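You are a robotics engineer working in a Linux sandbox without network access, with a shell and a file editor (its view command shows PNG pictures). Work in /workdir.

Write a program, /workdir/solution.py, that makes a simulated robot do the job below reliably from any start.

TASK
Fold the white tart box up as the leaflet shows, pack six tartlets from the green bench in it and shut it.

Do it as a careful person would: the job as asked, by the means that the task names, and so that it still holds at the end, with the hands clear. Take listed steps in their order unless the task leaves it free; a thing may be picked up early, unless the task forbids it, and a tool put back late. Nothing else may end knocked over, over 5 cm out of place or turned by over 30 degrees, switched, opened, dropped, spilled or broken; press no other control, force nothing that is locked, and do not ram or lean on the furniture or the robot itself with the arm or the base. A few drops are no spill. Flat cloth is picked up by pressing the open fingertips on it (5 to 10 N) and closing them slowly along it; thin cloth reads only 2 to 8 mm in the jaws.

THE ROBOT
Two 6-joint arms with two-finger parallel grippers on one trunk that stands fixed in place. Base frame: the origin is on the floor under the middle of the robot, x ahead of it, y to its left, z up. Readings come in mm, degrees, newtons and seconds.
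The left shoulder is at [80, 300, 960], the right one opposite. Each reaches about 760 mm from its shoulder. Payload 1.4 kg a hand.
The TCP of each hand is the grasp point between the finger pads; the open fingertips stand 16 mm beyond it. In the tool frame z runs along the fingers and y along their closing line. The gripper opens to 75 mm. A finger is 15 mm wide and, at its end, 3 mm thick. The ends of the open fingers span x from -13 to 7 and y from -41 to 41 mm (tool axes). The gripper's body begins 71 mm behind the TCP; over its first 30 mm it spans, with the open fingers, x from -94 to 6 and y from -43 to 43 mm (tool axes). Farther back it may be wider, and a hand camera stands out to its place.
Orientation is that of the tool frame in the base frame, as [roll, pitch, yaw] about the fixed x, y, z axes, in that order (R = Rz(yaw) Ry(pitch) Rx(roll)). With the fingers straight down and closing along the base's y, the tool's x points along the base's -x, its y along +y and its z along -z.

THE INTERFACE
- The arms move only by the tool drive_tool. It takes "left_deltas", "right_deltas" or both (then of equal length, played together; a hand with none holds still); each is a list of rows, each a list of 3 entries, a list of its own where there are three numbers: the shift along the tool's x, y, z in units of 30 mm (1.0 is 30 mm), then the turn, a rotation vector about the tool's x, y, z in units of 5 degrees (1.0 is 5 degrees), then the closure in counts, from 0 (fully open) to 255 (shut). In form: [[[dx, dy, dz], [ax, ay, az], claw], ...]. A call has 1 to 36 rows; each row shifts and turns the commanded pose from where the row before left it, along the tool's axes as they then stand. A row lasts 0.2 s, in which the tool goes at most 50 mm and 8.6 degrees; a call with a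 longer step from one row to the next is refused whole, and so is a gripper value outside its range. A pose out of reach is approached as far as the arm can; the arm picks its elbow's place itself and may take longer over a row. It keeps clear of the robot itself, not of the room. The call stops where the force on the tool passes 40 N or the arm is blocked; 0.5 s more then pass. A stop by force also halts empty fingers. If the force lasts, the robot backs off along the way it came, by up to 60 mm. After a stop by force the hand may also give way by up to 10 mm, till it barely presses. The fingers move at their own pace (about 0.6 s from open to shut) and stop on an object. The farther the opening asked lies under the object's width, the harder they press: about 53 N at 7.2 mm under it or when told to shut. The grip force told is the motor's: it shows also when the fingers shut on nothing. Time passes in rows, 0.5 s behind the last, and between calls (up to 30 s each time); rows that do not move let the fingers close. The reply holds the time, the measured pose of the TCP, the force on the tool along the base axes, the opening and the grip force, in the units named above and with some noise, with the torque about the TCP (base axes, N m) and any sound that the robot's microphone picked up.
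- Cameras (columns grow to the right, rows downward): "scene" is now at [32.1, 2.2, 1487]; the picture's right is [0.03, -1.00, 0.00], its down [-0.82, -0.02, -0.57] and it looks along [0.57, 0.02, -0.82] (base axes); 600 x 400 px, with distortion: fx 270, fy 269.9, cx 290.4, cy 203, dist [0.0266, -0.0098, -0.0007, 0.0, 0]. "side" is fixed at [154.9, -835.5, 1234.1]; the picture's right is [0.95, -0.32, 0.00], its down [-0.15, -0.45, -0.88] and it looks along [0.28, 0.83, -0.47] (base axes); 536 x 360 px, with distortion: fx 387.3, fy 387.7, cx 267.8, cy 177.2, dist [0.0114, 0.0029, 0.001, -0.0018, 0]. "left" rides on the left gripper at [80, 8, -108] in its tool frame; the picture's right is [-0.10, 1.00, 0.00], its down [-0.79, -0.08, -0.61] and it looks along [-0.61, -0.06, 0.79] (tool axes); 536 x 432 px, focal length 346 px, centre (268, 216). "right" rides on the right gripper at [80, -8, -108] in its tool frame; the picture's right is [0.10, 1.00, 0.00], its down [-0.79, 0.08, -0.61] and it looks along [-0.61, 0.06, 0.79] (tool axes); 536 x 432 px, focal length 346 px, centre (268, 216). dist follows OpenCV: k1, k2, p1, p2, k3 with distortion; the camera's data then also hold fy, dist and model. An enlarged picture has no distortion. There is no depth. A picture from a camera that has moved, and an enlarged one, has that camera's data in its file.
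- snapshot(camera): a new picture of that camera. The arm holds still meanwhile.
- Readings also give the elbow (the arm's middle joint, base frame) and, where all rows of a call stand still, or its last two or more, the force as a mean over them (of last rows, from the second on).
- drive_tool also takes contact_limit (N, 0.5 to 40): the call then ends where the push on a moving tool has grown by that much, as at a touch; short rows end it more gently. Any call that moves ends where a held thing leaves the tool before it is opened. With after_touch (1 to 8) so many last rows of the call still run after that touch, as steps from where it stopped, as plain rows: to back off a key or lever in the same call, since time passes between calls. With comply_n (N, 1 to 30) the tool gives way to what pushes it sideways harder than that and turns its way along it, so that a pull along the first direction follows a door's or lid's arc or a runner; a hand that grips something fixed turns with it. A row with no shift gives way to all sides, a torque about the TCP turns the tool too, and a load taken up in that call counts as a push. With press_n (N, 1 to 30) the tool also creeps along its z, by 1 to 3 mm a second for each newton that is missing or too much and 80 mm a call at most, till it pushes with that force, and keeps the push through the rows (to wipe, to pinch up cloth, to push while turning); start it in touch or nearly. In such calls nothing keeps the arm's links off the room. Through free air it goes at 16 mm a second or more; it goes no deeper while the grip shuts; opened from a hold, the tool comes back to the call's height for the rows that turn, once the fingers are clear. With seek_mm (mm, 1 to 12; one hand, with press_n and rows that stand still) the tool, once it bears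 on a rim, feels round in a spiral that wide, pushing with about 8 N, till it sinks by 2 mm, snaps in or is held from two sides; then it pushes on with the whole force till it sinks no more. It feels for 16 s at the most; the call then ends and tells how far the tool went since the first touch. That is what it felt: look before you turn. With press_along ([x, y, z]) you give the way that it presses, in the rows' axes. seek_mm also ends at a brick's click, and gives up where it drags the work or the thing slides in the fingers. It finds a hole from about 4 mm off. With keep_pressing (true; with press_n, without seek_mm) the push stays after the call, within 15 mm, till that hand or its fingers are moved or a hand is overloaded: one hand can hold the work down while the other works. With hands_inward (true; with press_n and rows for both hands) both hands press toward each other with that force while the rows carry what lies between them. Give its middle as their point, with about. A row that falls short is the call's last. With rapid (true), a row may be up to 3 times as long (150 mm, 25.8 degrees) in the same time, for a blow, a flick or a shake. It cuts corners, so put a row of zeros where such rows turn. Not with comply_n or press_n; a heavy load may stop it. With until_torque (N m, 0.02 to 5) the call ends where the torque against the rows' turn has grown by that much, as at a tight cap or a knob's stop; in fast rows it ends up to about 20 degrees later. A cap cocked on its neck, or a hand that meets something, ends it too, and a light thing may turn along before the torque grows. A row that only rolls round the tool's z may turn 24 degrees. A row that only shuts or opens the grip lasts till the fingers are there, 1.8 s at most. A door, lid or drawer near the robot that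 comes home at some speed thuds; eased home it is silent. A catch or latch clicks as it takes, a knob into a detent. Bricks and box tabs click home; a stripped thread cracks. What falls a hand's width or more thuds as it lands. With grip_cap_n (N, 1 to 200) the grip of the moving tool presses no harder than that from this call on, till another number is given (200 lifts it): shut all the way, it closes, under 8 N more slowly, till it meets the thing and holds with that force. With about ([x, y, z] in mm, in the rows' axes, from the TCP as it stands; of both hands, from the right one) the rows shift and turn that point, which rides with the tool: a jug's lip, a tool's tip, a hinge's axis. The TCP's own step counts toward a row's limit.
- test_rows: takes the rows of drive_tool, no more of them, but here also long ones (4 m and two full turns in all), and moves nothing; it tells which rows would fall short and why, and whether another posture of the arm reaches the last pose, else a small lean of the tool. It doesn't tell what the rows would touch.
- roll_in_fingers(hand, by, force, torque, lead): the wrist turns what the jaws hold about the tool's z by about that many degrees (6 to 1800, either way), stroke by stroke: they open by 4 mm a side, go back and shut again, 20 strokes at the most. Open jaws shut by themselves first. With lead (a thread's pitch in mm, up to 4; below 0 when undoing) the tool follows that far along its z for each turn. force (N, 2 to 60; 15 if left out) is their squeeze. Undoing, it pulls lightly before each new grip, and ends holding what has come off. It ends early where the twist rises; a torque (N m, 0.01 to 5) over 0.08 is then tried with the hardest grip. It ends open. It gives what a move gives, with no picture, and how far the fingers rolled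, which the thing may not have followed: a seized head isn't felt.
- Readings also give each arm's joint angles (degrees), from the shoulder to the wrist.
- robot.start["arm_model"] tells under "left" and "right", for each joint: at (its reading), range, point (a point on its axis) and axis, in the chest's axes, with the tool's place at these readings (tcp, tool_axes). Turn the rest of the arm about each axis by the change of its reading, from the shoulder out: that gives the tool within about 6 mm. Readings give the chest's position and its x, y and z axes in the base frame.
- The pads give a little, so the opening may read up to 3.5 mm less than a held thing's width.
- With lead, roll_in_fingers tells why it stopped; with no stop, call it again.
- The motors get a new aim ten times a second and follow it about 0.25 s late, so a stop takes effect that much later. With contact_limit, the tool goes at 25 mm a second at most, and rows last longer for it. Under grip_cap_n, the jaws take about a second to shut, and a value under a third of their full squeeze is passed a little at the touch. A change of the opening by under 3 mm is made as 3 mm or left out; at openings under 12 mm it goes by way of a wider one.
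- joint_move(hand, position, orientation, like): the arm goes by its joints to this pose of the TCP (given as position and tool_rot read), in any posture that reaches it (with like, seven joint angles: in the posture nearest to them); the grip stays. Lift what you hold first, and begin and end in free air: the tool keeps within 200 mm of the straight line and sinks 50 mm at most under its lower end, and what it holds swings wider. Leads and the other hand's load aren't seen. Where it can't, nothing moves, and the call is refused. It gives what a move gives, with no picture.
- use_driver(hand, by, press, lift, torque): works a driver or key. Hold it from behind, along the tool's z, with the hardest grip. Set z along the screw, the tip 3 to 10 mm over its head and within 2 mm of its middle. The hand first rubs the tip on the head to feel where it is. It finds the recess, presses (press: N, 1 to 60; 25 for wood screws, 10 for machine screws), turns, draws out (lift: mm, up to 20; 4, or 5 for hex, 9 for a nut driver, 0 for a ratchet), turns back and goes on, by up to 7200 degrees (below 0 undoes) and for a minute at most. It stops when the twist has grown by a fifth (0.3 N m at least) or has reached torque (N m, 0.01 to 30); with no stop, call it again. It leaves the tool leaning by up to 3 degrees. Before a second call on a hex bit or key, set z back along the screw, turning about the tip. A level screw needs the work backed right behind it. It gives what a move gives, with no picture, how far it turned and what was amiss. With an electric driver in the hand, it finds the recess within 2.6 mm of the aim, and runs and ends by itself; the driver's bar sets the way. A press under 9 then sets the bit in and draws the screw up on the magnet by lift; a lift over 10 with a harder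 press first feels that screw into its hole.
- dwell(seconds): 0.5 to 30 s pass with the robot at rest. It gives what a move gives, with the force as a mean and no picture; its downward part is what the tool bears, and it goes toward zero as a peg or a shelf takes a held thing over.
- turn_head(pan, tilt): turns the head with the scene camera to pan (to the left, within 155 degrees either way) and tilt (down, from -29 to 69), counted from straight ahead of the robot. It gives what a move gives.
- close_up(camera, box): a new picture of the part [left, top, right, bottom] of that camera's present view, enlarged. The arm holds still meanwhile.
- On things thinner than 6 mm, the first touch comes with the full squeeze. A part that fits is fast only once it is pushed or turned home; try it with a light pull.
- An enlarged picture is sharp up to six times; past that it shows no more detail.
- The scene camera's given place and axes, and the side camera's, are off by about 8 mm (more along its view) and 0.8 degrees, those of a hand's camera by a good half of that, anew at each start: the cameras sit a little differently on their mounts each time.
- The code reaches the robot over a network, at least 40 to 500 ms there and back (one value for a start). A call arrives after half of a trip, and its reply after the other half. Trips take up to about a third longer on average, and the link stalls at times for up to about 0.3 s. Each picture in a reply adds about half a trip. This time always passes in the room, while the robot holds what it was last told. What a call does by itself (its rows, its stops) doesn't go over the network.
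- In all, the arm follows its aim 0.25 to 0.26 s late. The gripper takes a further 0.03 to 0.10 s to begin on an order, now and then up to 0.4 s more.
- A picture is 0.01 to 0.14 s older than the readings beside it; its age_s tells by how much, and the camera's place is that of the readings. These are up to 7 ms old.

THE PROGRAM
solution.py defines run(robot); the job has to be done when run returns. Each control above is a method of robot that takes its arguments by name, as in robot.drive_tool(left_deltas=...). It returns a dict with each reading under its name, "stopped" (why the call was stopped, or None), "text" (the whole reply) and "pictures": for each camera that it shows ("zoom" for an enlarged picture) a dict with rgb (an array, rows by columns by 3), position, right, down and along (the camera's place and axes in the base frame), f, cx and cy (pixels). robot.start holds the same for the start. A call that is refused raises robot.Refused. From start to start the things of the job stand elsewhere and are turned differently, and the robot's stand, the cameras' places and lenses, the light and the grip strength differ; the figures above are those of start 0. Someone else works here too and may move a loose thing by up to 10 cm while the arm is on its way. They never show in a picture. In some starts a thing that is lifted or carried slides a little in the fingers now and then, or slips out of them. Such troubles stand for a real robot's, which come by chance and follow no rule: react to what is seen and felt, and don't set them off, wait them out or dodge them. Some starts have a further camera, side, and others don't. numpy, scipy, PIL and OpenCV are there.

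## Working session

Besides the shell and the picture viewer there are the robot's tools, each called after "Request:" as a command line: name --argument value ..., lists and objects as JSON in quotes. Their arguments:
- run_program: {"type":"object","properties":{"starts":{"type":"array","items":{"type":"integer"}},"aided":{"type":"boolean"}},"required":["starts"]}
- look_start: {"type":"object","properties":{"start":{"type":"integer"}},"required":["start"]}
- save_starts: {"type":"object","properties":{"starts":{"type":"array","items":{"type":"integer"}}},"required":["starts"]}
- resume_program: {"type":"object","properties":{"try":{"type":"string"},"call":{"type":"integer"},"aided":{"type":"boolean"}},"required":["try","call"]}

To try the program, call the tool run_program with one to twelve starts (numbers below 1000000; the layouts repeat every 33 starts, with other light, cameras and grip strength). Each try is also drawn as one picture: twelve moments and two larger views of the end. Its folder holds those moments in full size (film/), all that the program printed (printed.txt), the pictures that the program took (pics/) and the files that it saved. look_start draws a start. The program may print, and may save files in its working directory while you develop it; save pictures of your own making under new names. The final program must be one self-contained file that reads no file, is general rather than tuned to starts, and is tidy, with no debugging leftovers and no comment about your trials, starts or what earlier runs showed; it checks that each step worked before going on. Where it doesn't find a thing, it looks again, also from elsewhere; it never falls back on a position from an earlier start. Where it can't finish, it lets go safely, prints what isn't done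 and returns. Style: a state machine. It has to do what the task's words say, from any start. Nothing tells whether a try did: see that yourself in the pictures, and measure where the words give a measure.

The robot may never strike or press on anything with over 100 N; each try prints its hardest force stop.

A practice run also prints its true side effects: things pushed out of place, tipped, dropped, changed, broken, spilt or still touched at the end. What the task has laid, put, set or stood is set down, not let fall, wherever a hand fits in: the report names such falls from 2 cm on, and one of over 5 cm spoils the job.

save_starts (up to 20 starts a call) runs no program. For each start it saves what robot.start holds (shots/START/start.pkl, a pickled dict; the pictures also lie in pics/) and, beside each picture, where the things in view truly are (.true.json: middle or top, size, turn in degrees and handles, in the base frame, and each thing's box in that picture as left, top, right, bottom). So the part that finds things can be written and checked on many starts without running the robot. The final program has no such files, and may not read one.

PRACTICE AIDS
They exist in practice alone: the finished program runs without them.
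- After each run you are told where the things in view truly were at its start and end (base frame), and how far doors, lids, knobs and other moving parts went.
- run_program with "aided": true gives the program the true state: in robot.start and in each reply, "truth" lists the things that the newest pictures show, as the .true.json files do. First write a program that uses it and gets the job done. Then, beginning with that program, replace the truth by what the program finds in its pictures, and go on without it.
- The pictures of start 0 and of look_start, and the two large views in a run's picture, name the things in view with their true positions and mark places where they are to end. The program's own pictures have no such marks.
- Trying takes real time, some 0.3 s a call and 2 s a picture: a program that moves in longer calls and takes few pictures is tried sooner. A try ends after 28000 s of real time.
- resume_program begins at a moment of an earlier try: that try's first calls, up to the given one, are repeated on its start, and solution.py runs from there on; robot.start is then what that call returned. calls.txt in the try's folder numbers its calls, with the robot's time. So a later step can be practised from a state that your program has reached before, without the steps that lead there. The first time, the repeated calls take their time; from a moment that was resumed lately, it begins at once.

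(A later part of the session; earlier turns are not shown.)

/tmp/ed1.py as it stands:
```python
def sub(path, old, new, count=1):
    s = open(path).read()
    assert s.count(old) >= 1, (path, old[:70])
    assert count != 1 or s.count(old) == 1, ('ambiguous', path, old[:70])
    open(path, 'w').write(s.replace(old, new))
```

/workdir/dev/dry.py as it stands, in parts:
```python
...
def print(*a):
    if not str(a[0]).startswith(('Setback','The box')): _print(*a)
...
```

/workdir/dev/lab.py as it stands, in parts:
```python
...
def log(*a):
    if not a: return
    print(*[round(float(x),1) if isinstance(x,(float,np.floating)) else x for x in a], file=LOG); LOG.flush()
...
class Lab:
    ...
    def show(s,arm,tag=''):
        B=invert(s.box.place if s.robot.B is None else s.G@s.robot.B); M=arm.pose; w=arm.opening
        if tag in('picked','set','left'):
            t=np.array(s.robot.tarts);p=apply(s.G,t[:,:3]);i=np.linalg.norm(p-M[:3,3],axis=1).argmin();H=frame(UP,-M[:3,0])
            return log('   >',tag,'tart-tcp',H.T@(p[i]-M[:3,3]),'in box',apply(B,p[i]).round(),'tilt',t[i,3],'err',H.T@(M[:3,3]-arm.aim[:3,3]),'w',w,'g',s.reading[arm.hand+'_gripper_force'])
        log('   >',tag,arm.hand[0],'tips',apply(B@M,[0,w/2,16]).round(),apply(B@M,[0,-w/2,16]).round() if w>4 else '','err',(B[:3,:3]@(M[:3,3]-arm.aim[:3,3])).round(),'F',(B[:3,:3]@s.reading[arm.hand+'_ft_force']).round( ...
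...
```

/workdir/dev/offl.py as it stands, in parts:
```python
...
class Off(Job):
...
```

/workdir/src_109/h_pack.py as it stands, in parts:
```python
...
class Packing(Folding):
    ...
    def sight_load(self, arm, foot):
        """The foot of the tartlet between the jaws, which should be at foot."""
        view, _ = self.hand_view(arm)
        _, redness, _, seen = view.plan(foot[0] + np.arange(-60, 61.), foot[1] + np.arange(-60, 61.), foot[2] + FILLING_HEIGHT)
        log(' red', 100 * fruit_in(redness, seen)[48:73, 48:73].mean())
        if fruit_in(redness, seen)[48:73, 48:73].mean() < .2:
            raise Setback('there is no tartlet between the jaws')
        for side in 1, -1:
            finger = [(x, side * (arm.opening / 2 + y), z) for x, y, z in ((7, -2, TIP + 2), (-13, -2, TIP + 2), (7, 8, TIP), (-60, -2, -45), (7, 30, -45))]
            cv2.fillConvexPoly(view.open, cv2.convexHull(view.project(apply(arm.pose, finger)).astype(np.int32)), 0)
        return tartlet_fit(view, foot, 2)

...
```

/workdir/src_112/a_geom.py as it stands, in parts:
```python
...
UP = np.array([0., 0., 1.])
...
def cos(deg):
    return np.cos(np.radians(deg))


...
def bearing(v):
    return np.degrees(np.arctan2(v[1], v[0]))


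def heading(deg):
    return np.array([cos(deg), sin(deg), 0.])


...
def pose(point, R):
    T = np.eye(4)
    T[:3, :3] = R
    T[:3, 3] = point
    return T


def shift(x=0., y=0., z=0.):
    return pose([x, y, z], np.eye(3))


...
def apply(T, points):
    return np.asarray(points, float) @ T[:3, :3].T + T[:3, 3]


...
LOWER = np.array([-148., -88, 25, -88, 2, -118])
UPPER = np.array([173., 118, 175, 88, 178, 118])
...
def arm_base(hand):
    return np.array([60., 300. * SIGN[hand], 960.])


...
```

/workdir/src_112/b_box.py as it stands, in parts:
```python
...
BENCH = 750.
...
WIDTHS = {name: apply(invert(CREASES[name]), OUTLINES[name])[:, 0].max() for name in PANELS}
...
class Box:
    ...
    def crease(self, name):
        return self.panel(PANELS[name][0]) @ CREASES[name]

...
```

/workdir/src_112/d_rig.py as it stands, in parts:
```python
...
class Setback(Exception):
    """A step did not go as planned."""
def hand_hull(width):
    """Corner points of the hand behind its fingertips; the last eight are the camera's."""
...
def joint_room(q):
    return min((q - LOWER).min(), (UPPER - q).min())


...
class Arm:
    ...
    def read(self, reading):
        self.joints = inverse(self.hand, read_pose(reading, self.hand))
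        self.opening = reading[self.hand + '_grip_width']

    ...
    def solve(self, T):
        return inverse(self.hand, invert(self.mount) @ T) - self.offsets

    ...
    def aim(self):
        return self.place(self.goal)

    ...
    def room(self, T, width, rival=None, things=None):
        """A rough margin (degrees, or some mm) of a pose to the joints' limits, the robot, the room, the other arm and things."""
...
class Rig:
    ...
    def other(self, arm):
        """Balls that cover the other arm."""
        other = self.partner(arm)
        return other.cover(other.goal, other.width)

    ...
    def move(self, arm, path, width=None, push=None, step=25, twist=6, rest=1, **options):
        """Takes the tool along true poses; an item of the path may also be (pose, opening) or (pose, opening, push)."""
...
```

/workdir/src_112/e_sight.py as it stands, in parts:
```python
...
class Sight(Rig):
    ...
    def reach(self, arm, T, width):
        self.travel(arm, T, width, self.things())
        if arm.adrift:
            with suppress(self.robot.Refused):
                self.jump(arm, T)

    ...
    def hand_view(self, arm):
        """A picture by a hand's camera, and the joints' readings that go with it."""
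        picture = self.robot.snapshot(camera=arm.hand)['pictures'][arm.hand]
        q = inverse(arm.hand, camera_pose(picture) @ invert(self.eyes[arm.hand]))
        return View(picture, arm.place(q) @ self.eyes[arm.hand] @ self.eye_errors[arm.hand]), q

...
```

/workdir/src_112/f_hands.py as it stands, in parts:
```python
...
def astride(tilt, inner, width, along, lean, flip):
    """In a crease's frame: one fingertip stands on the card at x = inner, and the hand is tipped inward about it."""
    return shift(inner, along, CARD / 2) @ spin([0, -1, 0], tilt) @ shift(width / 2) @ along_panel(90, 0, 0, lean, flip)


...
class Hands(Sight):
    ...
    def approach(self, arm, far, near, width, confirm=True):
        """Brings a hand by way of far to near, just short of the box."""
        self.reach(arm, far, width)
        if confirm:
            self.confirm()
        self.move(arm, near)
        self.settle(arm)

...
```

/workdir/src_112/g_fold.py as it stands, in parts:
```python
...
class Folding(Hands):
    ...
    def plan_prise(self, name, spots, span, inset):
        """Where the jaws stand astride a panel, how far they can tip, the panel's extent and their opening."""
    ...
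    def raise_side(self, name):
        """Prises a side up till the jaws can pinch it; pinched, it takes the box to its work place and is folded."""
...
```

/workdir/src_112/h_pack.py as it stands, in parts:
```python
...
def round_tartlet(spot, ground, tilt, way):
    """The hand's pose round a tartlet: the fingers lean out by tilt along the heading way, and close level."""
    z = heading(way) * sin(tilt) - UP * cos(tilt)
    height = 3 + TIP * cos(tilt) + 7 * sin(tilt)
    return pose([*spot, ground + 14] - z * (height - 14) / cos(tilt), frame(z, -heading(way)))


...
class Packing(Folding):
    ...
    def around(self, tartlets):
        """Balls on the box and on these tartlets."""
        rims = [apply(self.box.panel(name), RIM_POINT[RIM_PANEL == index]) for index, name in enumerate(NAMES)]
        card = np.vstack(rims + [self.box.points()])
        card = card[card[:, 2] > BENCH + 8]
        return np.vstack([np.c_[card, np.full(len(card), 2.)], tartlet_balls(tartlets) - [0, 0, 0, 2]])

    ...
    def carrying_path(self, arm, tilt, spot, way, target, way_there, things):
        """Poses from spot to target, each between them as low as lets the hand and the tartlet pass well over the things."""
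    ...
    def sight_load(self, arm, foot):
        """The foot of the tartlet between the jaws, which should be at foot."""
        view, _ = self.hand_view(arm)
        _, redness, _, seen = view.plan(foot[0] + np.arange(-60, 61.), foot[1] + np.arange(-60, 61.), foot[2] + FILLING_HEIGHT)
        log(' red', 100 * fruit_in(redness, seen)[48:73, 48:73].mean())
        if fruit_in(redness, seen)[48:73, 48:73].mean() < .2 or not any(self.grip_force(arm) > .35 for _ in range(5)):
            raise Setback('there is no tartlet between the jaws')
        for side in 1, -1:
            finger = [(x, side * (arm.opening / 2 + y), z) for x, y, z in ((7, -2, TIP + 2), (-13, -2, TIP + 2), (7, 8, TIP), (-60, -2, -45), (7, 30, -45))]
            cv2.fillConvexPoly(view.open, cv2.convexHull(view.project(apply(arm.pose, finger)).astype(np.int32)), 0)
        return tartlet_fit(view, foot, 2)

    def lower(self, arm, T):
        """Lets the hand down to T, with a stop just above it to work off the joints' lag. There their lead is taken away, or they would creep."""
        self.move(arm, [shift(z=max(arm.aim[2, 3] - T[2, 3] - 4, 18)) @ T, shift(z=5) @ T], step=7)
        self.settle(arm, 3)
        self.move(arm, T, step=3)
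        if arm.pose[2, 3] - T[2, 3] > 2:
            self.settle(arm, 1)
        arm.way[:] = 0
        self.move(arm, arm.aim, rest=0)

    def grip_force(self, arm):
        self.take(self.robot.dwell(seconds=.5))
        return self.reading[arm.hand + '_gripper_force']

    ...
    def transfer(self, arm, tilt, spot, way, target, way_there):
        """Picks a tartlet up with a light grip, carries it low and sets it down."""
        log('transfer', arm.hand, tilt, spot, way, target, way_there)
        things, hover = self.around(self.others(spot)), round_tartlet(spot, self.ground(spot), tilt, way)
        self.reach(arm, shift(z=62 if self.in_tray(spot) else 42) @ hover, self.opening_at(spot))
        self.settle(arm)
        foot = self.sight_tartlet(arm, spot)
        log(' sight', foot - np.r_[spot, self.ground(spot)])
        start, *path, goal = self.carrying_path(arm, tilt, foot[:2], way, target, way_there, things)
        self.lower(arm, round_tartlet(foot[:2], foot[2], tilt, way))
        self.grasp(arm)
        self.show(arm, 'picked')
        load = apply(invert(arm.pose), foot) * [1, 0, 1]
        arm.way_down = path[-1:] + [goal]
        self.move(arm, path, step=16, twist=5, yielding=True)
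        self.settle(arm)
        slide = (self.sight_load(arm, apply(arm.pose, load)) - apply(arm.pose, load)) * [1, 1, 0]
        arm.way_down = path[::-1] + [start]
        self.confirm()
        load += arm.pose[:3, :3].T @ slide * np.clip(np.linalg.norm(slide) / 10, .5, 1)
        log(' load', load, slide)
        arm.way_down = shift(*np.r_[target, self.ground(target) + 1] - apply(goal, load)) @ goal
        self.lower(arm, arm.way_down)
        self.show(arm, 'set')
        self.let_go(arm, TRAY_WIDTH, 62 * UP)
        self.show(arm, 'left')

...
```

```bash
cd /workdir; ls runs/111_start20 | grep -v "\.png\|\.jpg" | head; cat dev/f.sh; f=$(ls runs/111_start20/*.txt | grep -v "printed\|calls"); echo $f; grep -E "transfer|sight| red|load|probe|TROUBLE|trouble" $f | cut -c1-170 | tail -42
```

```text
calls.txt
film
log.txt
looks.pkl
marks.pkl
pics
printed.txt
settle.txt
solution.py
#!/bin/sh
# f.sh run_start from-regex to-regex [grep -v]
cd /workdir; sed 's/  */ /g; s/\[ /[/g; s/ \]/]/g; s/\.\([] ]\)/\1/g; s/ t0//; s/tips //' runs/$1/log.txt | awk -v a="$2" -v b="$3" '$0~a{p=1} p{print} p&&$0~b{exit}' | grep -v -E "^ conf|!! right hand would|!! left hand would${4:+|$4}" | cut -c1-${W:-160}
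runs/111_start20/log.txt runs/111_start20/settle.txt
runs/111_start20/log.txt: sight [5.3 0.8 2.4]
runs/111_start20/log.txt:  probe 46.6 46.6 0.4
runs/111_start20/log.txt:  probe 45.9 45.9 0.9
runs/111_start20/log.txt: red 83.4
runs/111_start20/log.txt: load [ 6.8  2.  19.8] [-4.5  2.1  0. ]
runs/111_start20/log.txt:transfer right 0 [325.  14.] 49.8 [ 405.8 -169. ] -19.3
runs/111_start20/log.txt: sight [ 2.3 -0.9  1.6]
runs/111_start20/log.txt:  probe 46.6 45.0 -0.1
runs/111_start20/log.txt:  probe 45.9 46.0 1.1
runs/111_start20/log.txt: red 75.5
runs/111_start20/log.txt: load [-2.2  0.8 19.3] [ 1.3  1.3 -0. ]
runs/111_start20/log.txt:transfer left 50 [683.8  11. ] -24.9 [326.  12.] -47.3
runs/111_start20/log.txt: sight [8.  1.2 2.2]
runs/111_start20/log.txt:SETBACK there is no clear way for the tartlet ['transfer:1938', 'carrying_path:1878', 'lift:1876'] box[ 417. -141.] y178 t0 
runs/111_start20/log.txt:transfer left 50 [683.8  10.8] -24.9 [326.  12.] -47.3
runs/111_start20/log.txt: sight [8.  1.8 3.2]
runs/111_start20/log.txt:SETBACK there is no clear way for the tartlet ['transfer:1938', 'carrying_path:1878', 'lift:1876'] box[ 417. -141.] y178 t0 
runs/111_start20/log.txt:transfer left 50 [683.8  11. ] -24.9 [326.  12.] -47.3
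runs/111_start20/log.txt: sight [8.  1.6 3. ]
runs/111_start20/log.txt:SETBACK there is no clear way for the tartlet ['transfer:1938', 'carrying_path:1878', 'lift:1876'] box[ 417. -141.] y178 t0 
runs/111_start20/log.txt:transfer left 50 [683.8  11.1] -24.9 [326.  12.] -47.3
runs/111_start20/log.txt: sight [8.  1.3 2.8]
runs/111_start20/log.txt:SETBACK there is no clear way for the tartlet ['transfer:1938', 'carrying_path:1878', 'lift:1876'] box[ 417. -141.] y178 t0 
runs/111_start20/log.txt:transfer left 50 [683.8  11. ] -24.9 [326.  12.] -47.3
runs/111_start20/log.txt: sight [7.6 1.7 3.3]
runs/111_start20/log.txt:SETBACK there is no clear way for the tartlet ['transfer:1938', 'carrying_path:1878', 'lift:1876'] box[ 417. -141.] y178 t0 
runs/111_start20/log.txt:transfer left 50 [683.8  11. ] -24.9 [326.  12.] -47.3
runs/111_start20/log.txt: sight [10.7  0.2  1.7]
runs/111_start20/log.txt:SETBACK there is no clear way for the tartlet ['transfer:1938', 'carrying_path:1878', 'lift:1876'] box[ 417. -141.] y178 t0 
runs/111_start20/log.txt:transfer left 50 [683.7  10.9] -24.9 [326.  12.] -47.3
runs/111_start20/log.txt: sight [7.7 1.6 2.7]
runs/111_start20/log.txt:SETBACK there is no clear way for the tartlet ['transfer:1938', 'carrying_path:1878', 'lift:1876'] box[ 417. -141.] y178 t0 
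runs/111_start20/log.txt:transfer left 50 [683.8  11.1] -24.9 [326.  12.] -47.3
runs/111_start20/log.txt: sight [7.6 1.7 3.1]
runs/111_start20/log.txt:SETBACK a pose is out of reach ['pack_next:2011', 'transfer:1939', 'lower:1906'] box[ 417. -141.] y178 t0 
runs/111_start20/log.txt:transfer left 50 [683.8  11. ] -24.9 [326.  12.] -47.3
runs/111_start20/log.txt: sight [5.6 2.6 0.3]
runs/111_start20/log.txt:  probe 46.6 44.9 -0.4
runs/111_start20/log.txt:  probe 45.9 46.0 1.1
runs/111_start20/log.txt: red 1.4
runs/111_start20/log.txt:SETBACK there is no tartlet between the jaws ['pack_next:2011', 'transfer:1946', 'sight_load:1898'] box[ 417. -141.] y178 t0 
runs/111_start20/log.txt:FAILED SystemExit('patience') ['trouble:2349']
```

```bash
cd /workdir; tail -16 runs/111_start20/log.txt | cut -c1-260; ls runs/111_start20/pics | tail -6; for s in 26 28 30; do echo == $s; grep -B7 "^SETBACK.*no tartlet" runs/111_start$s/log.txt | grep -E "transfer|probe| red|SETBACK|picked" | cut -c1-200; done; sed -n '/^def fruit_in/,/^def /p;/^def tartlet_fit/,/^class /p' src/c_eyes.py src/e_sight.py | head -70; W=200 dev/f.sh 111_start29 "@215" "SETBACK" | tail -12
```

```text
 sight [7.7 1.6 2.7]
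SETBACK there is no clear way for the tartlet ['transfer:1938', 'carrying_path:1878', 'lift:1876'] box[ 417. -141.] y178 t0 
 look1041 0.33 [ 407. -138.] 178 e [ 0. -2.  0.] 
transfer left 50 [683.8  11.1] -24.9 [326.  12.] -47.3
 sight [7.6 1.7 3.1]
SETBACK a pose is out of reach ['pack_next:2011', 'transfer:1939', 'lower:1906'] box[ 417. -141.] y178 t0 
 look1052 0.33 [ 407. -138.] 178 e [ 0. -2.  0.] 
transfer left 50 [683.8  11. ] -24.9 [326.  12.] -47.3
 sight [5.6 2.6 0.3]
  probe 46.6 44.9 -0.4
  !! stopped in row 1 (left hand): the held thing left the tool; the commanded pose is now the measured one
  probe 45.9 46.0 1.1
   > picked tart-tcp [  8.1  -0.2 -11. ] in box [-278. -160.   10.] tilt 0.0 err [-0.6 -0.6  2. ] w 46.0 g 0.8
 red 1.4
SETBACK there is no tartlet between the jaws ['pack_next:2011', 'transfer:1946', 'sight_load:1898'] box[ 417. -141.] y178 t0 
FAILED SystemExit('patience') ['trouble:2349']
990_zoom.json
990_zoom.png
991_zoom.json
991_zoom.png
996_right.json
996_right.png
== 26
transfer left 24 [483.2 208.1] -12.3 [ 408.5 -117.4] 9.9
  probe 46.6 47.2 0.4
  probe 45.9 46.4 1.2
   > picked tart-tcp [  4.8  -1.8 -12.5] in box [ -70. -354.   10.] tilt 0.0 err [ 1.  -0.2  1.7] w 46.4 g 0.6
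 red 1.8
SETBACK there is no tartlet between the jaws ['pack_next:2011', 'transfer:1946', 'sight_load:1898'] box[ 397. -144.] y178 t0 
== 28
  probe 45.9 44.5 0.6
  probe 45.2 45.5 0.6
  probe 44.5 43.0 0.0
  probe 43.8 42.2 0.3
SETBACK the jaws feel no tartlet ['pack_next:2011', 'transfer:1940', 'grasp:1928'] box[ 399. -135.] y173 t0 
transfer left 24 [370.5 170.6] -22.6 [ 351.9 -101.4] -104.0
  probe 46.6 45.0 0.7
   > picked tart-tcp [  6.2   0.5 -11.5] in box [  68. -300.   10.] tilt 0.0 err [-0.8 -0.3  0.7] w 45.0 g 2.3
 red 0.0
SETBACK there is no tartlet between the jaws ['pack_next:2011', 'transfer:1946', 'sight_load:1898'] box[ 399. -135.] y173 t0 
== 30
transfer right 0 [239.1 -62. ] 83.0 [ 403.  -171.1] -9.4
  probe 46.6 46.2 0.4
  probe 45.9 46.8 0.7
   > picked tart-tcp [ 2.  -0.5 -8.9] in box [168. -64.  10.] tilt 0.0 err [-0.8 -0.8  0.4] w 46.8 g 0.0
 red 0.0
SETBACK there is no tartlet between the jaws ['pack_next:2011', 'transfer:1946', 'sight_load:1898'] box[ 411. -131.] y177 t0 
def tartlet_fit(view, foot, sink=.01):
    """Draws a tartlet onto the outline of its crust. Gives the middle of its foot, whose height may be off by sink."""
    crust, start = view.colour[..., 0] - view.colour[..., 2], foot
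    ways, spread = np.array([heading(a)[:2] for a in range(0, 360, 10)]), np.array([20, 20, sink])
    for reach in np.array([8, 5, 3, 2]) * view.f / np.linalg.norm(foot - view.camera[:3, 3]):
        points = foot + TARTLET[(view.project(foot + TARTLET) @ ways.T).argmax(0)]
        uv, steps = view.project(points), np.arange(-reach - 2, reach + 2.1, .5)
        spots = uv[:, None] + ways[:, None] * steps[:, None]
        profile = sample(crust, spots)
        fall = np.maximum(profile[:, :-6] - profile[:, 6:], 0) * (profile[:, 6:] < np.percentile(profile, 25) + .35)
        fall *= sample(view.open, spots)[:, 3:-3] * (fall > .6 * fall.max(1)[:, None])
        miss = fall @ steps[3:-3] / (fall.sum(1) + 1e-6)
        slopes = ((view.project(points + np.eye(3)[:, None]) - uv) * ways).sum(2).T
        step = np.zeros(3)
        for softness in reach, reach / 2, reach / 3:
            weights = np.clip(fall.max(1) - .1, 0, .3) / (1 + ((miss - slopes @ step) / softness) ** 2)
            step = np.linalg.solve(slopes.T * weights @ slopes + np.diag(spread ** -2.), slopes.T * weights @ miss + (start - foot) / spread ** 2)
        foot = foot + step
    return foot


def fruit_in(redness, seen):
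def fruit_in(redness, seen):
    return (seen & (redness > np.percentile(redness[seen], 20) + .57)).astype(np.float32)
    return (seen & (redness > np.percentile(redness[seen], 20) + .57)).astype(np.float32)




def tartlets_in(view, xs, ys, ground=BENCH):
def tartlets_in(view, xs, ys, ground=BENCH):
    """The middles (x, y) of the tartlets over a grid, found by their red fruit."""
    cell = xs[1] - xs[0]
    _, redness, _, seen = view.plan(xs, ys, ground + FILLING_HEIGHT)
    red = fruit_in(redness, seen)
    i, j = np.indices((2 * round(34 / cell) + 1,) * 2) - round(34 / cell)
    inner, outer = np.hypot(i, j) * cell < 19, (np.hypot(i, j) * cell > 28) & (np.hypot(i, j) * cell < 34)
    score = cv2.filter2D(red, -1, inner / inner.sum() - outer / outer.sum(), borderType=cv2.BORDER_CONSTANT)
    spots = []
    while score.max() > .25:
        i, j = np.unravel_index(score.argmax(), score.shape)
        spots.append(tartlet_fit(view, np.array([xs[i], ys[j], ground]))[:2])
        cv2.circle(score, (int(j), int(i)), round(34 / cell), 0, -1)
    return spots


def tartlet_balls(spots, ground=BENCH):
    ring = [(0, 0, 9, 11)] + [(14.5 * cos(a), 14.5 * sin(a), 9, 11) for a in range(0, 360, 45)]
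    return np.array([np.add([*spot, ground, 0], ball) for spot in spots for ball in ring]).reshape(-1, 4)


class Sight(Rig):
@215 making room for the box t=327/410
prise near side -0.1 (-40, 15, -1) 55
 !! stopped in row 5 (right hand): the force on the tool passed its limit at 47 N (the readings are from after the stop); the commanded pose is now the me
SETBACK stopped in row 5 (right hand): the force on the tool passed its limit at 47 N (the readings are from after the ['with_room:1985', 'raise_side:1437', 'prise:1391'] box[377 -289] y173 ns=0
```

```bash
cd /workdir; ls runs/111_start20/pics | sort -n | tail -5; tail -22 runs/111_start20/calls.txt; for s in 26 28 30; do echo == $s; grep -A2 "^SETBACK there is no tartlet" runs/111_start$s/log.txt | cut -c1-200; done
```

```text
1121_zoom.png
1126_left.json
1126_left.png
1146_left.json
1146_left.png
1057 2201.4 s drive_tool
1058 2201.8 s snapshot
1059 2204.8 s drive_tool
1060 2206.3 s drive_tool
1061 2207.9 s drive_tool
1062 2209.4 s drive_tool
1063 2211.0 s drive_tool
1064 2212.2 s drive_tool
1065 2213.8 s drive_tool
1066 2215.3 s drive_tool
1067 2216.8 s dwell
1068 2218.2 s dwell
1069 2219.8 s drive_tool
1070 2221.6 s drive_tool
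1071 2222.8 s drive_tool
1072 2223.8 s drive_tool
1073 2225.3 s dwell
1074 2226.7 s dwell
1075 2233.3 s drive_tool
1076 2234.8 s drive_tool
1077 2236.4 s drive_tool
1078 2236.9 s snapshot
== 26
SETBACK there is no tartlet between the jaws ['pack_next:2011', 'transfer:1946', 'sight_load:1898'] box[ 397. -144.] y178 t0 
 look827 0.38 [ 404. -143.] 178 e [ 1. -2.  0.] 
transfer left 24 [474.2 170.2] -17.4 [ 408.1 -116.6] 9.9
== 28
SETBACK there is no tartlet between the jaws ['pack_next:2011', 'transfer:1946', 'sight_load:1898'] box[ 399. -135.] y173 t0 
 look825 0.36 [ 406. -134.] 174 e [-0. -1.  0.] 
transfer right 0 [379.2  12.1] 44.4 [ 345.4 -158. ] 36.5
== 30
SETBACK there is no tartlet between the jaws ['pack_next:2011', 'transfer:1946', 'sight_load:1898'] box[ 411. -131.] y177 t0 
 look1091 0.34 [ 405. -137.] 176 e [ 0. -0. -0.] 
transfer right 0 [242.  -62.5] 92.5 [ 403.2 -167.9] -18.9
```

View /workdir/runs/111_start20/pics/1146_left.png

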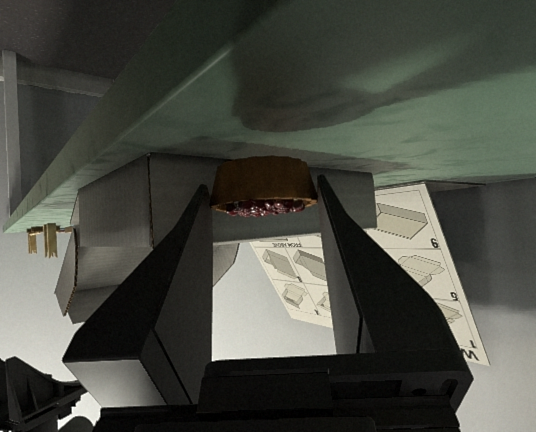

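```bash
cd /workdir; cat > /tmp/t1.py <<'E'
exec(open('/workdir/dev/offl.py').read())
np.set_printoptions(precision=1)
s=Off('111_start20',-1)
print(s.state,[t.round() for t in s.tartlets],LOWER,UPPER)
for name in 'left','right':
  arm=getattr(s,name)
  for x in 684,690,696,702,708:
    spot=np.array([x,12.]);out=bearing(spot-arm_base(name)[:2])
    for tilt in 48.5,50,52:
        best_=max(((min(joint_room(arm.solve(shift(z=z)@round_tartlet(spot,BENCH,tilt,out+sw))) for z in (0,18)),sw) for sw in range(-10,11,5)))
        T=round_tartlet(spot,BENCH,tilt,out+best_[1])
        print(name,x,tilt,best_[1],[round(float(joint_room(arm.solve(shift(z=z)@T))),1) for z in (0,16,42,65)],[round(float(arm.room(shift(z=z)@T,47,s.other(arm))),1) for z in (0,16,42)],arm.solve(T), round(apply(T,hand_hull(68))[:,2].min()-BENCH,1))
E
python3 /tmp/t1.py; sed -n '/^def joint_room/,/^def /p;/^def inverse/,/^def /p' src/*.py | head -60; sed -n '/    def room/,/    def lead/p' src/d_rig.py | head -50; grep -hE "^transfer|^ red" runs/11[01]_start*/log.txt runs/109_start*/log.txt | awk '/^transfer/{t=$3} /^ red/{if(t>=31)print t,$2}' | sort -n | tr '\n' ';'
```

```text
13 [array([684.,  11.]), array([454., 242.]), array([600., -26.]), array([478.,  57.]), array([432., 155.]), array([398.,  81.])] [-148.  -88.   25.  -88.    2. -118.] [173. 118. 175.  88. 178. 118.]
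left 684 48.5 0 [3.7, 3.1, -0.2, -9.5] [3.2, 3.1, -0.2] [23.6 82.2 28.7 18.6 86.8  5.3] 5.1
left 684 50 0 [10.5, 10.2, 8.4, 5.1] [1.3, 9.3, 8.4] [23.6 79.3 35.5 13.2 86.8  5.4] 1.4
left 684 52 0 [17.0, 17.0, 15.9, 13.8] [-1.1, 6.9, 15.9] [23.6 76.8 42.   7.2 86.9  5.4] -3.4
left 690 48.5 0 [-26.3, -26.7, -28.4, -30.9] [-26.3, -26.7, -28.4] [23.4 89.8 -1.3 -1.6 86.8  5.3] 5.1
left 690 50 0 [3.0, 2.6, -0.3, -8.3] [1.3, 2.6, -0.3] [23.4 83.  28.  17.  86.8  5.4] 1.4
left 690 52 0 [11.7, 11.6, 10.3, 7.6] [-1.1, 6.9, 10.3] [23.4 79.4 36.7  9.9 86.9  5.4] -3.4
left 696 48.5 0 [-31.8, -32.2, -33.8, -36.3] [-31.8, -32.2, -33.8] [23.2 89.8 -6.8 -1.6 86.8  5.3] 5.1
left 696 50 0 [-26.7, -27.0, -28.4, -30.8] [-26.7, -27.0, -28.4] [23.2 90.3 -1.7 -1.6 86.8  5.4] 1.4
left 696 52 0 [4.7, 4.6, 2.6, -1.8] [-1.1, 4.6, 2.6] [23.2 82.9 29.7 13.5 86.9  5.4] -3.4
left 702 48.5 0 [-37.3, -37.6, -39.3, -41.8] [-37.3, -37.6, -39.3] [ 23.   89.8 -12.3  -1.6  86.8   5.4] 5.1
left 702 50 0 [-32.2, -32.5, -33.9, -36.2] [-32.2, -32.5, -33.9] [23.  90.3 -7.2 -1.6 86.8  5.4] 1.4
left 702 52 0 [-25.7, -25.8, -26.9, -29.1] [-25.7, -25.8, -26.9] [23.  90.9 -0.7 -1.6 86.9  5.4] -3.4
left 708 48.5 0 [-42.8, -43.1, -44.7, -47.2] [-42.8, -43.1, -44.7] [ 22.8  89.8 -17.8  -1.6  86.8   5.4] 5.1
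left 708 50 0 [-37.7, -37.9, -39.4, -41.7] [-37.7, -37.9, -39.4] [ 22.8  90.3 -12.7  -1.6  86.8   5.4] 1.4
left 708 52 0 [-31.2, -31.3, -32.4, -34.5] [-31.2, -31.3, -32.4] [22.8 90.9 -6.2 -1.6 86.9  5.4] -3.4
right 684 48.5 0 [-29.0, -29.5, -31.3, -34.0] [-29.0, -29.5, -31.3] [26.  89.9 -4.  -1.6 88.6 -2.6] 5.1
right 684 50 0 [-2.0, -3.0, -25.9, -28.5] [-2.0, -3.0, -25.9] [26.  85.4 23.  19.9 88.6 -2.6] 1.4
right 684 52 0 [8.8, 8.5, 6.7, 3.2] [-1.1, 6.9, 6.7] [26.  80.8 33.8 11.7 88.6 -2.6] -3.4
right 690 48.5 0 [-34.3, -34.8, -36.7, -39.4] [-34.3, -34.8, -36.7] [25.8 89.9 -9.3 -1.6 88.6 -2.6] 5.1
right 690 50 0 [-29.3, -29.6, -31.3, -33.8] [-29.3, -29.6, -31.3] [25.8 90.4 -4.3 -1.6 88.6 -2.6] 1.4
right 690 52 0 [0.6, 0.2, -3.1, -26.6] [-1.1, 0.2, -3.1] [25.8 84.8 25.6 15.9 88.6 -2.6] -3.4
right 696 48.5 0 [-39.7, -40.2, -42.0, -44.7] [-39.7, -40.2, -42.0] [ 25.6  89.9 -14.7  -1.6  88.6  -2.6] 5.1
right 696 50 0 [-34.6, -35.0, -36.6, -39.1] [-34.6, -35.0, -36.6] [25.6 90.4 -9.6 -1.6 88.6 -2.6] 1.4
right 696 52 0 [-28.1, -28.3, -29.7, -31.9] [-28.1, -28.3, -29.7] [25.6 91.  -3.1 -1.6 88.6 -2.6] -3.4
right 702 48.5 0 [-45.1, -45.6, -47.4, -50.1] [-45.1, -45.6, -47.4] [ 25.4  89.9 -20.1  -1.6  88.6  -2.6] 5.1
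right 702 50 0 [-40.0, -40.4, -42.0, -44.5] [-40.0, -40.4, -42.0] [ 25.4  90.4 -15.   -1.6  88.6  -2.6] 1.4
right 702 52 0 [-33.5, -33.7, -35.0, -37.3] [-33.5, -33.7, -35.0] [25.4 91.  -8.5 -1.6 88.6 -2.6] -3.4
right 708 48.5 0 [-50.5, -51.0, -52.8, -55.4] [-50.5, -51.0, -52.8] [ 25.2  89.9 -25.5  -1.6  88.6  -2.6] 5.1
right 708 50 0 [-45.5, -45.8, -47.4, -49.9] [-45.5, -45.8, -47.4] [ 25.2  90.4 -20.5  -1.6  88.6  -2.6] 1.4
right 708 52 0 [-38.9, -39.1, -40.4, -42.7] [-38.9, -39.1, -40.4] [ 25.2  91.  -13.9  -1.6  88.6  -2.6] -3.4
def inverse(hand, T):
    """Joint angles for a pose; out of reach, the elbow's angle comes out negative."""
    sign, R = SIGN[hand], T[:3, :3]
    centre = apply(T, WRIST) - arm_base(hand)
    azimuth = bearing(centre)
    out = heading(azimuth)
    pitch = bearing([R[2, 2], R[:, 2] @ out]) % 360
    yaw = 90 + sign * np.degrees(np.arcsin(np.clip(R[:, 2] @ cross(UP, out), -1, 1)))
    along, _, unrolled = wrist_axes(sign, out, pitch, yaw)
    roll = -sign * bearing(unrolled.T @ R[:, 0])
    span = centre - 20 * out - WRIST_LINK * along
    length, slope = np.linalg.norm(span), bearing([span[2], span @ out])
    if length > UPPER_ARM + FOREARM:
        return np.array([-sign * azimuth, slope, UPPER_ARM + FOREARM - length, 0, yaw, roll])
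    bend = np.degrees(np.arccos(max((length ** 2 - UPPER_ARM ** 2 - FOREARM ** 2) / (2 * UPPER_ARM * FOREARM), -1)))
    lift = slope - bearing([UPPER_ARM + FOREARM * cos(bend), FOREARM * sin(bend)])
    return np.array([-sign * azimuth, lift, bend + FOREARM_KINK, pitch - lift - bend - FOREARM_KINK, yaw, roll])


def read_pose(reading, hand):
def joint_room(q):
    return min((q - LOWER).min(), (UPPER - q).min())


def gap_between(a, b):
    def room(self, T, width, rival=None, things=None):
        """A rough margin (degrees, or some mm) of a pose to the joints' limits, the robot, the room, the other arm and things."""
        q = self.solve(T)
        room = joint_room(q)
        if room < 0:
            return room
        corners, (tool, (_, shoulder, elbow, *_), _) = hand_hull(width), linkage(self.hand, q)
        (x, y, z), read = apply(T, corners).T, apply(tool, corners)
        robot = min((np.abs(read) - DECK).max(1).min(), np.hypot(x, y).min() - 90,
                    cdist(read, [shoulder, (shoulder + elbow) / 2, elbow]).min() - 65)
        fence = np.interp(y, PLAN_Y, self.fence) + FENCE_LEAN * (z - BENCH) - x
        aside = np.maximum(y - NEIGHBOURS[0], z - NEIGHBOURS[1])
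        room = min(room, robot / 2 + 3, (z.min() - BENCH - CARD) / 2 + 2, fence.min() / 4, aside.min() / 4)
        if rival is not None and room >= 0:
            room = min(room, gap_between(self.cover(q, width), rival) / 3)
        if things is not None and len(things) and room >= 0:
            room = min(room, gap_between(self.balls(T, width), things) / 3)
        return room

    def leeway(self, path, width, rival=None, things=None):
        """The least room along a path of poses, or of (pose, opening) pairs."""
        least = np.inf
        for item in path:
            least = min(least, self.room(*(item if isinstance(item, tuple) else (item, width)), rival, things))
            if least < 0:
                break
        return least


class Rig:
    """The robot's two arms."""

    def __init__(self, robot):
        self.robot = robot
        self.reading = robot.start
        self.clicks = 0
        self.left, self.right = Arm('left', robot.start), Arm('right', robot.start)

    def partner(self, arm):
        return self.left if arm is self.right else self.right

    def other(self, arm):
        """Balls that cover the other arm."""
        other = self.partner(arm)
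        return other.cover(other.goal, other.width)

    def take(self, reading):
        self.reading = reading
        self.clicks += sum(line.count('click') for line in reading['text'].splitlines() if line.startswith('heard'))
        self.left.read(reading)
31 53.4;31 76.2;31 79.5;31 82.6;31 85.0;38 69.9;38 83.4;38 93.8;43 50.6;43 64.8;50 1.4;
```

```bash
cd /workdir; cat dev/x.py; grep -n "def \|patience" dev/lab.py | cut -c1-170; sed -n '/def show/,/def report/p' dev/lab.py | head -24; sed -n '/^class Arm/,/def balls/p' src/d_rig.py
```

```text
class X(Lab,Job):
    def main(s): s.work()
4:def log(*a):
8:def short(k): return ''.join(x[0] for x in k.split())
10:    def __init__(s,robot,n): s._r=robot; s.n=n; s.start=robot.start; s.Refused=robot.Refused; s.known={}; s.B=None; s.tilt=0; s.tarts=[]; s.t=0; s.note(robot.start)
11:    def note(s,r):
22:    def __getattr__(s,k):
24:        def g(**kw):
30:def where(tb=None):
34:def dump(o):
37:def undump(o):
44:    def __init__(s,robot):
50:    def mark(s,name):
53:    def trouble(s,e):
55:        if s.setbacks>s.patience: raise SystemExit('patience')
56:    patience=9
57:    def truth(s):
61:    def show(s,arm,tag=''):
67:    def note(s,arm,error,band):
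69:    def adjust(s):
72:    def report(s,view,box,agreed,shown,lifted):
81:def run(robot):
    def show(s,arm,tag=''):
        B=invert(s.box.place if s.robot.B is None else s.G@s.robot.B); M=arm.pose; w=arm.opening
        if tag in('picked','set','left'):
            t=np.array(s.robot.tarts);p=apply(s.G,t[:,:3]);i=np.linalg.norm(p-M[:3,3],axis=1).argmin();H=frame(UP,-M[:3,0])
            return log('   >',tag,'tart-tcp',H.T@(p[i]-M[:3,3]),'in box',apply(B,p[i]).round(),'tilt',t[i,3],'err',H.T@(M[:3,3]-arm.aim[:3,3]),'w',w,'g',s.reading[arm.hand+'_gripper_force'])
        log('   >',tag,arm.hand[0],'tips',apply(B@M,[0,w/2,16]).round(),apply(B@M,[0,-w/2,16]).round() if w>4 else '','err',(B[:3,:3]@(M[:3,3]-arm.aim[:3,3])).round(),'F',(B[:3,:3]@s.reading[arm.hand+'_ft_force']).round(),'w',w,'g',round(s.reading[arm.hand+'_gripper_force']),s.truth())
    def note(s,arm,error,band):
        open('settle.txt','a').write(' '.join(map(str,[SIGN[arm.hand],*np.r_[arm.goal,error,band,arm.way,arm.trim.ravel()].round(2)]))+'\n')
    def adjust(s):
        super().adjust()
        if s.robot.B is not None: s.G=s.box.place@invert(s.robot.B)
    def report(s,view,box,agreed,shown,lifted):
class Arm:
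    """One arm: where its tool truly is, and the commands that make up for its soft, rubbing joints."""

    def __init__(self, hand, reading):
        self.hand = hand
        self.offsets = np.zeros(6)
        self.mount = np.eye(4)
        self.fence = np.full(len(PLAN_Y), PLAN_X[-1])
        self.way_down, self.adrift = None, True
        self.width = reading[hand + '_grip_width']
        self.read(reading)
        self.anchor(read_pose(reading, hand))

    def read(self, reading):
        self.joints = inverse(self.hand, read_pose(reading, self.hand))
        self.opening = reading[self.hand + '_grip_width']

    def anchor(self, command):
        """Starts afresh from a commanded pose that is known."""
        self.command = command
        self.goal = self.joints.copy()
        self.way = np.clip((inverse(self.hand, command) - self.joints - SAG) / self.band(self.joints), -1, 1)
        self.push, self.trim = np.zeros(3), np.zeros((2, 6))

    def place(self, q):
        return self.mount @ forward(self.hand, q + self.offsets)

    def solve(self, T):
        return inverse(self.hand, invert(self.mount) @ T) - self.offsets

    @property
    def pose(self):
        return self.place(self.joints)

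    @property
    def aim(self):
        return self.place(self.goal)

    def band(self, q):
        """How far each joint trails its command."""
        T, points, axes = linkage(self.hand, q)
        lever = apply(T, [-30, 0, -110]) - points
        return FRICTION[self.hand] + LOAD_FRICTION * np.abs(lever[:, 1] * axes[:, 0] - lever[:, 0] * axes[:, 1])

    def lead(self, T, push):
        """The command under which the tool moves on to T and pushes with this force at its fingertips."""
        q = self.solve(T)
        self.way = np.clip(self.way + (q - self.goal) / .15, -1, 1)
        self.goal, self.push = q, push
        ahead = (self.band(q) + np.where(self.way > 0, *self.trim)) * self.way
        return forward(self.hand, np.clip(q + SAG + ahead + self.give(q) @ push, *COMMAND_RANGE))

    def give(self, q):
        """How far each joint gives per newton on the fingertips."""
        tool, points, axes = linkage(self.hand, q)
        return np.cross(axes, apply(tool, [0, 0, TIP]) - points) / 1000 / STIFFNESS[:, None]

    def lag(self):
        """The further push that would bring the tool to its aim."""
        return np.linalg.lstsq(self.give(self.goal), self.goal - self.joints, rcond=None)[0]

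    def cover(self, q, width):
        """Balls that cover the arm at these joint angles, as the motors reckon it."""
        T, (_, shoulder, elbow, wrist, centre, _), axes = linkage(self.hand, q)
        hand = hand_balls(width)
        hand[:, :3] = apply(T, hand[:, :3])
        links = [[*(wrist + a * unit(end - wrist) + b * cross(unit(end - wrist), axes[3])), radius]
                 for end, balls in ((centre, WRIST_BALLS), (elbow, FOREARM_BALLS)) for a, b, radius in balls]
        return np.vstack([hand, links, np.c_[np.linspace(elbow, shoulder, 4), np.full(4, 50.)]])

    def balls(self, T, width):
```

```bash
cd /workdir; python3 - <<'E'
exec(open('/tmp/ed1.py').read())
sub('src/h_pack.py','''        """The foot of the tartlet between the jaws, which should be at foot."""
        view, _ = self.hand_view(arm)
''','''        """The foot of the tartlet between the jaws, which should be at foot. A hand that leans far sees it edge on, and only feels for it."""
        if not any(self.grip_force(arm) > .35 for _ in range(5)):
            raise Setback('there is no tartlet between the jaws')
        if arm.aim[2, 2] > -cos(44):
            return foot
        view, _ = self.hand_view(arm)
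''')
sub('src/h_pack.py','''.mean() < .2 or not any(self.grip_force(arm) > .35 for _ in range(5)):''','''.mean() < .2:''')
sub('src/h_pack.py','''    def lower(self, arm, T):
''','''    def grip_spot(self, arm, foot, tilt, way):
        """Where the jaws close on a tartlet: at its middle, or a little short of it at the end of the arm's reach."""
        spots = [foot[:2] - short * heading(way)[:2] for short in range(8)]
        return next((spot for spot in spots
                     if all(joint_room(arm.solve(shift(z=z) @ round_tartlet(spot, foot[2], tilt, way))) > 1 for z in (0, 40))), foot[:2])

    def lower(self, arm, T):
''')
sub('src/h_pack.py','''        start, *path, goal = self.carrying_path(arm, tilt, foot[:2], way, target, way_there, things)
        self.lower(arm, round_tartlet(foot[:2], foot[2], tilt, way))
''','''        spot = self.grip_spot(arm, foot, tilt, way)
        start, *path, goal = self.carrying_path(arm, tilt, spot, way, target, way_there, things)
        self.lower(arm, round_tartlet(spot, foot[2], tilt, way))
''')
E
cat > /tmp/t1.py <<'E'
exec(open('/workdir/dev/offl.py').read())
np.set_printoptions(precision=1)
s=Off('111_start20',-1)
arm=s.left;things=s.around([])
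for f in (689.4,13.6,750.3),(691.8,12.2,752.2),(691.4,12.8,753.1),(694.5,11.2,751.7):
    f=np.array(f);spot=s.grip_spot(arm,f,50,-24.9)
    try: print(f,spot,len(s.carrying_path(arm,50,spot,-24.9,np.array([326,12.]),-47.3,things)))
    except Setback as e: print(f,spot,e)
E
python3 /tmp/t1.py
```

```text
[689.4  13.6 750.3] [689.4  13.6] 29
[691.8  12.2 752.2] [689.1  13.5] 29
[691.4  12.8 753.1] [689.6  13.6] 29
[694.5  11.2 751.7] [689.1  13.7] 29
```

```bash
cd /workdir; for f in runs/111_start*/log.txt runs/109_start*/log.txt; do echo -n "$(echo $f | cut -d/ -f2) "; sed 's/  */ /g; s/\[ /[/g' $f | awk '/^prise/{n=$2" "$3; a=$0} /> (held|stalled)/{match($0,/err \[[^]]*\] F \[[^]]*\]/); s=substr($0,RSTART,RLENGTH); split(s,p,/[][ ]+/); printf "%s:%s/%s ", substr(n,1,1) substr($0,4,1), p[4], p[8]} /force on the tool passed/{if(/!!/)printf "STOP "}'; echo; done | cut -c1-200; grep -E "^prise|passed its limit" runs/111_start29/log.txt | grep -v SETB | cut -c1-110; grep -m3 -iE "calib|offsets|mount" runs/111_start29/log.txt | cut -c1-250;  grep -m3 -iE "calib|offsets|mount" runs/111_start21/log.txt | cut -c1-250
```

```text
111_start20 ns:-4./26. nh:-3./25. ns:-4./23. nh:-4./22. nh:-5./22. nh:-3./12. STOP fh:-5./24. fh:-4./24. fh:-5./22. ih:-1./25. ih:-2./23. 
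111_start21 nh:2./31. nh:2./25. fh:1./26. fh:1./26. ih:3./24. ih:2./27. 
111_start22 nh:-2./27. fh:-3./24. fh:-0./16. ih:1./25. ih:1./19. 
111_start23 ns:-1./32. nh:-1./32. nh:2./21. fh:0./25. ih:3./27. ih:3./17. 
111_start24 nh:-0./25. nh:-0./19. fh:0./25. ih:3./28. ih:4./20. 
111_start25 nh:-1./25. fh:-2./23. fh:-2./24. ih:1./26. ih:0./24. 
111_start26 nh:-1./31. nh:-1./29. nh:2./23. fh:0./26. ih:6./28. ih:3./27. ih:4./27. ih:3./20. 
111_start27 nh:1./27. nh:-1./32. fh:-1./24. fh:-1./25. ih:3./28. ih:3./19. 
111_start28 nh:1./33. nh:3./28. fh:2./26. ih:5./28. ih:5./19. 
111_start29 STOP STOP STOP STOP STOP STOP STOP STOP STOP STOP 
111_start30 nh:1./14. nh:-0./22. fh:-4./23. ih:-0./24. ih:-2./24. 
111_start31 nh:-3./26. nh:-1./19. fh:-4./25. ih:0./25. ih:-1./23. 
109_start102 STOP 
109_start104 
109_start105 
109_start107 
109_start108 
109_start109 
109_start111 
prise near side -0.1 (-40, 15, -1) 55
  !! stopped in row 5 (right hand): the force on the tool passed its limit at 47 N (the readings are from afte
prise near side -0.1 (-40, 15, -1) 55
  !! stopped in row 5 (right hand): the force on the tool passed its limit at 46 N (the readings are from afte
prise near side -0.1 (-40, 15, -1) 55
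  !! stopped in row 6 (right hand): the force on the tool passed its limit at 46 N (the readings are from afte
prise near side -0.1 (-40, 15, -1) 55
  !! stopped in row 5 (right hand): the force on the tool passed its limit at 46 N (the readings are from afte
prise near side -0.2 (-40, 15, -1) 55
  !! stopped in row 5 (right hand): the force on the tool passed its limit at 48 N (the readings are from afte
prise near side -0.3 (-40, 15, -1) 55
  !! stopped in row 5 (right hand): the force on the tool passed its limit at 46 N (the readings are from afte
prise near side -0.3 (-40, 15, -1) 55
  !! stopped in row 6 (right hand): the force on the tool passed its limit at 46 N (the readings are from afte
prise near side -0.2 (-40, 15, -1) 55
  !! stopped in row 5 (right hand): the force on the tool passed its limit at 48 N (the readings are from afte
prise near side -0.1 (-40, 15, -1) 55
  !! stopped in row 6 (right hand): the force on the tool passed its limit at 47 N (the readings are from afte
prise near side -0.3 (-40, 15, -1) 55
  !! stopped in row 4 (right hand): the force on the tool passed its limit at 46 N (the readings are from afte
```

```bash
cd /workdir; grep -B3 -m1 "passed its limit" runs/111_start20/log.txt | cut -c1-200; grep -B2 -m1 "passed its limit" runs/109_start102/log.txt | cut -c1-200; grep -h "^prise near" runs/111_start2[0-8]/log.txt runs/111_start3*/log.txt| cut -c1-60 | tr '\n' ';'; sed -n '/def raise_side/,/def fold_front_ear/p' src/g_fold.py | head -50; sed -n '/^def best/,/^def /p' src/*.py | head -16; grep -n "self.prise(" src/*.py
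cat > dev/x.py <<'E'
class X(Lab,Job):
    def st(s,tag):
        a=s.right;log(tag,'z',a.pose[2,3]-a.aim[2,3],'F',np.array(s.reading['right_ft_force']),'M',np.array(s.reading['right_moment'])*10,'q',a.joints.round(),'tips',apply(a.pose,[0,a.opening/2,16]).round(),apply(a.pose,[0,-a.opening/2,16]).round())
    def main(s):
        name='near side';arm=s.right;crease=s.box.crease(name);span=WIDTHS[name]
        args=[]
        class Got(Exception):pass
        def spy(*a): args.extend(a);raise Got()
        s.prise=spy
        try: s.raise_side(name)
        except Got: pass
        _,spots,span,inset=args
        choice,level,tilt,extent,width=s.plan_prise(name,spots,span,inset)
        for ch in choice,(-40,0,-1),(0,15,-1),(40,15,-1):
          try:
            log('CHOICE',ch)
            T=crease@astride(level,-inset,width,*ch)
            s.approach(arm,T@shift(z=-40),T@shift(z=-12),width,False);s.st('near')
            for z in 5,2,0,-3:
                s.move(arm,shift(z=z)@T,step=5,rest=2);s.st(f'z{z}')
            T=shift(z=-3)@T
            for f in 3,6,9,14,21:
                s.move(arm,[(T,None,-f*UP)],rest=2);s.st(f'f{f}')
            s.show(arm,'down')
            s.move(arm,shift(z=30)@T,push=(0,0,0))
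          except Setback as e:
            log('SB',str(e)[:100]);s.st('stop');s.show(arm,'stop');s.move(arm,shift(z=30)@arm.aim,push=(0,0,0))
E
sh dev/mk.sh 111_start29 215
```

```text
 conf309 0.43 [ 437. -294.] 181 e [-1.  0.  0.] 
   > held r tips [105.   4.  -4.] [150.   4.  -7.] err [ 2.  3. -3.] F [-0.  1. 12.] w 44.2 g 14 box[ 445. -299.] y181 t0 ns=20
   > tilted r tips [104.   3.   6.] [129.   3.  30.] err [-2.  3.  2.] F [ 7.  1. 11.] w 34.9 g 8 box[ 445. -299.] y181 t0 ns=73
  !! stopped in row 6 (right hand): the force on the tool passed its limit at 40 N (the readings are from after the stop); the commanded pose is now the me
  !! stopped in row 3 (right hand): the held thing left the tool; the commanded pose is now the measured one
  !! stopped in row 3 (right hand): the held thing left the tool; the commanded pose is now the measured one
  !! stopped in row 2 (right hand): the force on the tool passed its limit at 40 N (the readings are from after the stop); the commanded pose is now the me
prise near side 0.3 (0, -15, 1) 45;prise near side 0.2 (0, 0, -1) 45;prise near side -0.0 (0, 0, -1) 45;prise near side 19.7 (0, 0, -1) 45;prise near side 0.1 (40, 15, -1) 50;prise near side 21.4 (40, 15, -1) 50;prise near side 0.5 (0, 15, -1) 55;prise near side 0.0 (40, 15, -1) 45;prise near side 17.3 (40, 15, -1) 45;prise near side 0.1 (0, 0, -1) 40;prise near side 15.7 (0, 0, -1) 40;prise near side 0.5 (40, 15, 1) 55;prise near side -0.1 (0, 15, -1) 35;prise near side 6.8 (0, 15, -1) 35;prise near side 16.5 (0, 15, -1) 35;prise near side 0.3 (0, 15, -1) 55;prise near side 7.3 (-40, 15, -1) 55;prise near side 0.0 (0, 15, -1) 45;prise near side 18.8 (0, 15, -1) 45;prise near side 0.1 (0, 0, -1) 55;prise near side 11.2 (0, 0, 1) 55;prise near side 0.3 (-40, 15, -1) 45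;prise near side 18.1 (-40, 15, -1) 45;    def raise_side(self, name):
        """Prises a side up till the jaws can pinch it; pinched, it takes the box to its work place and is folded."""
        arm, place = self.right, self.work_places()[0]
        plan = self.plan_pinch(name, place)
        if plan is None:
            return self.prise(name, (0, -40, 40), WIDTHS[name], 6)
        start, top, closing, grip = plan
        log('fold', name, start, top, np.round(grip))
        here, there, upright = self.box.crease(name), self.box.moved(place).crease(name), max(start, 80)

        def arc(crease, first, last, count):
            return [crease @ along_panel(a, *grip) for a in np.linspace(first, last, count)]

        poses, widths = zip(*closing)
        self.approach(arm, poses[0] @ shift(z=-45), poses[0] @ shift(z=-30), widths[0] + 19)
        self.expect(self.box.bent({name: sprung(upright)}), name)
        self.move(arm, poses[0], step=6)
        self.move(arm, [(poses[0], widths[0] + 8)] + list(zip(poses[:1] + poses, widths + (0,))), rest=3, yielding=True)
        self.check_pinch(arm, name)
        self.expect(self.box.moved(place).bent({name: sprung(top) + 3}), *hanging_on(name))
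        self.move(arm, arc(here, start, upright, 6) + arc(there, upright, upright, 1), step=14, twist=5)
        self.move(arm, arc(there, upright, top, 10), twist=8)
        self.take(self.robot.dwell(seconds=12))
        self.show(arm, 'top')
        self.move(arm, arc(there, top, 83, 9), twist=8)
        self.let_go(arm, 30, -50 * arm.aim[:3, 2])

    def ear_pose(self, name, angle, side_angle, flip, lean):
        crease = self.box.bent({PANELS[name][0]: side_angle}).crease(name)
        upward = np.sign(crease[2, 1])
        return crease @ along_panel(angle, 41, upward * 29, (90 + lean) * upward, flip)

    def ear_entry(self, name, ahead, side, *grip):
        """The pose in which the open jaws come down on an ear as it stands."""
        angle, halfway = self.box.angles[name], (self.box.angles[PANELS[name][0]] + side) / 2
        return pose(self.ear_pose(name, angle + ahead / 3, halfway, *grip)[:3, 3], self.ear_pose(name, angle + ahead, side, *grip)[:3, :3])

    def plan_ear(self, name, target, sides):
        """How to pinch an ear from above and turn it to target, and the poses that this takes."""
        arm, angle = self.right, self.box.angles[name]

        def poses(choice):
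            ahead, *grip = choice
            return [self.ear_pose(name, a, *grip) for a in np.linspace(angle + ahead, target, 9)] + [
                self.ear_pose(name, 85, *grip) @ shift(z=-40), self.ear_entry(name, *choice) @ shift(z=-42)]

        def score(choice):
            room = arm.leeway(poses(choice), 20)
            return min(room, 10) - .1 * choice[0] - .2 * abs(choice[1] - 86) - .15 * abs(choice[3]) if room > 2.5 else None

def best(candidates, score, what):
    """The candidate with the highest score; a score of None rules one out."""
    scored = [(value, i) for i, candidate in enumerate(candidates) if (value := score(candidate)) is not None]
    if not scored:
        raise Setback(f'no pose of the hand will do for {what}')
    return candidates[max(scored)[1]]


def fingertips(point, x, z=(0, 0, -1)):
src/g_fold.py:108:            return self.prise(name, (0, -40, 40), WIDTHS[name], 6)
src/g_fold.py:204:            self.prise(*INNER_WALL)
111_start29 215
```

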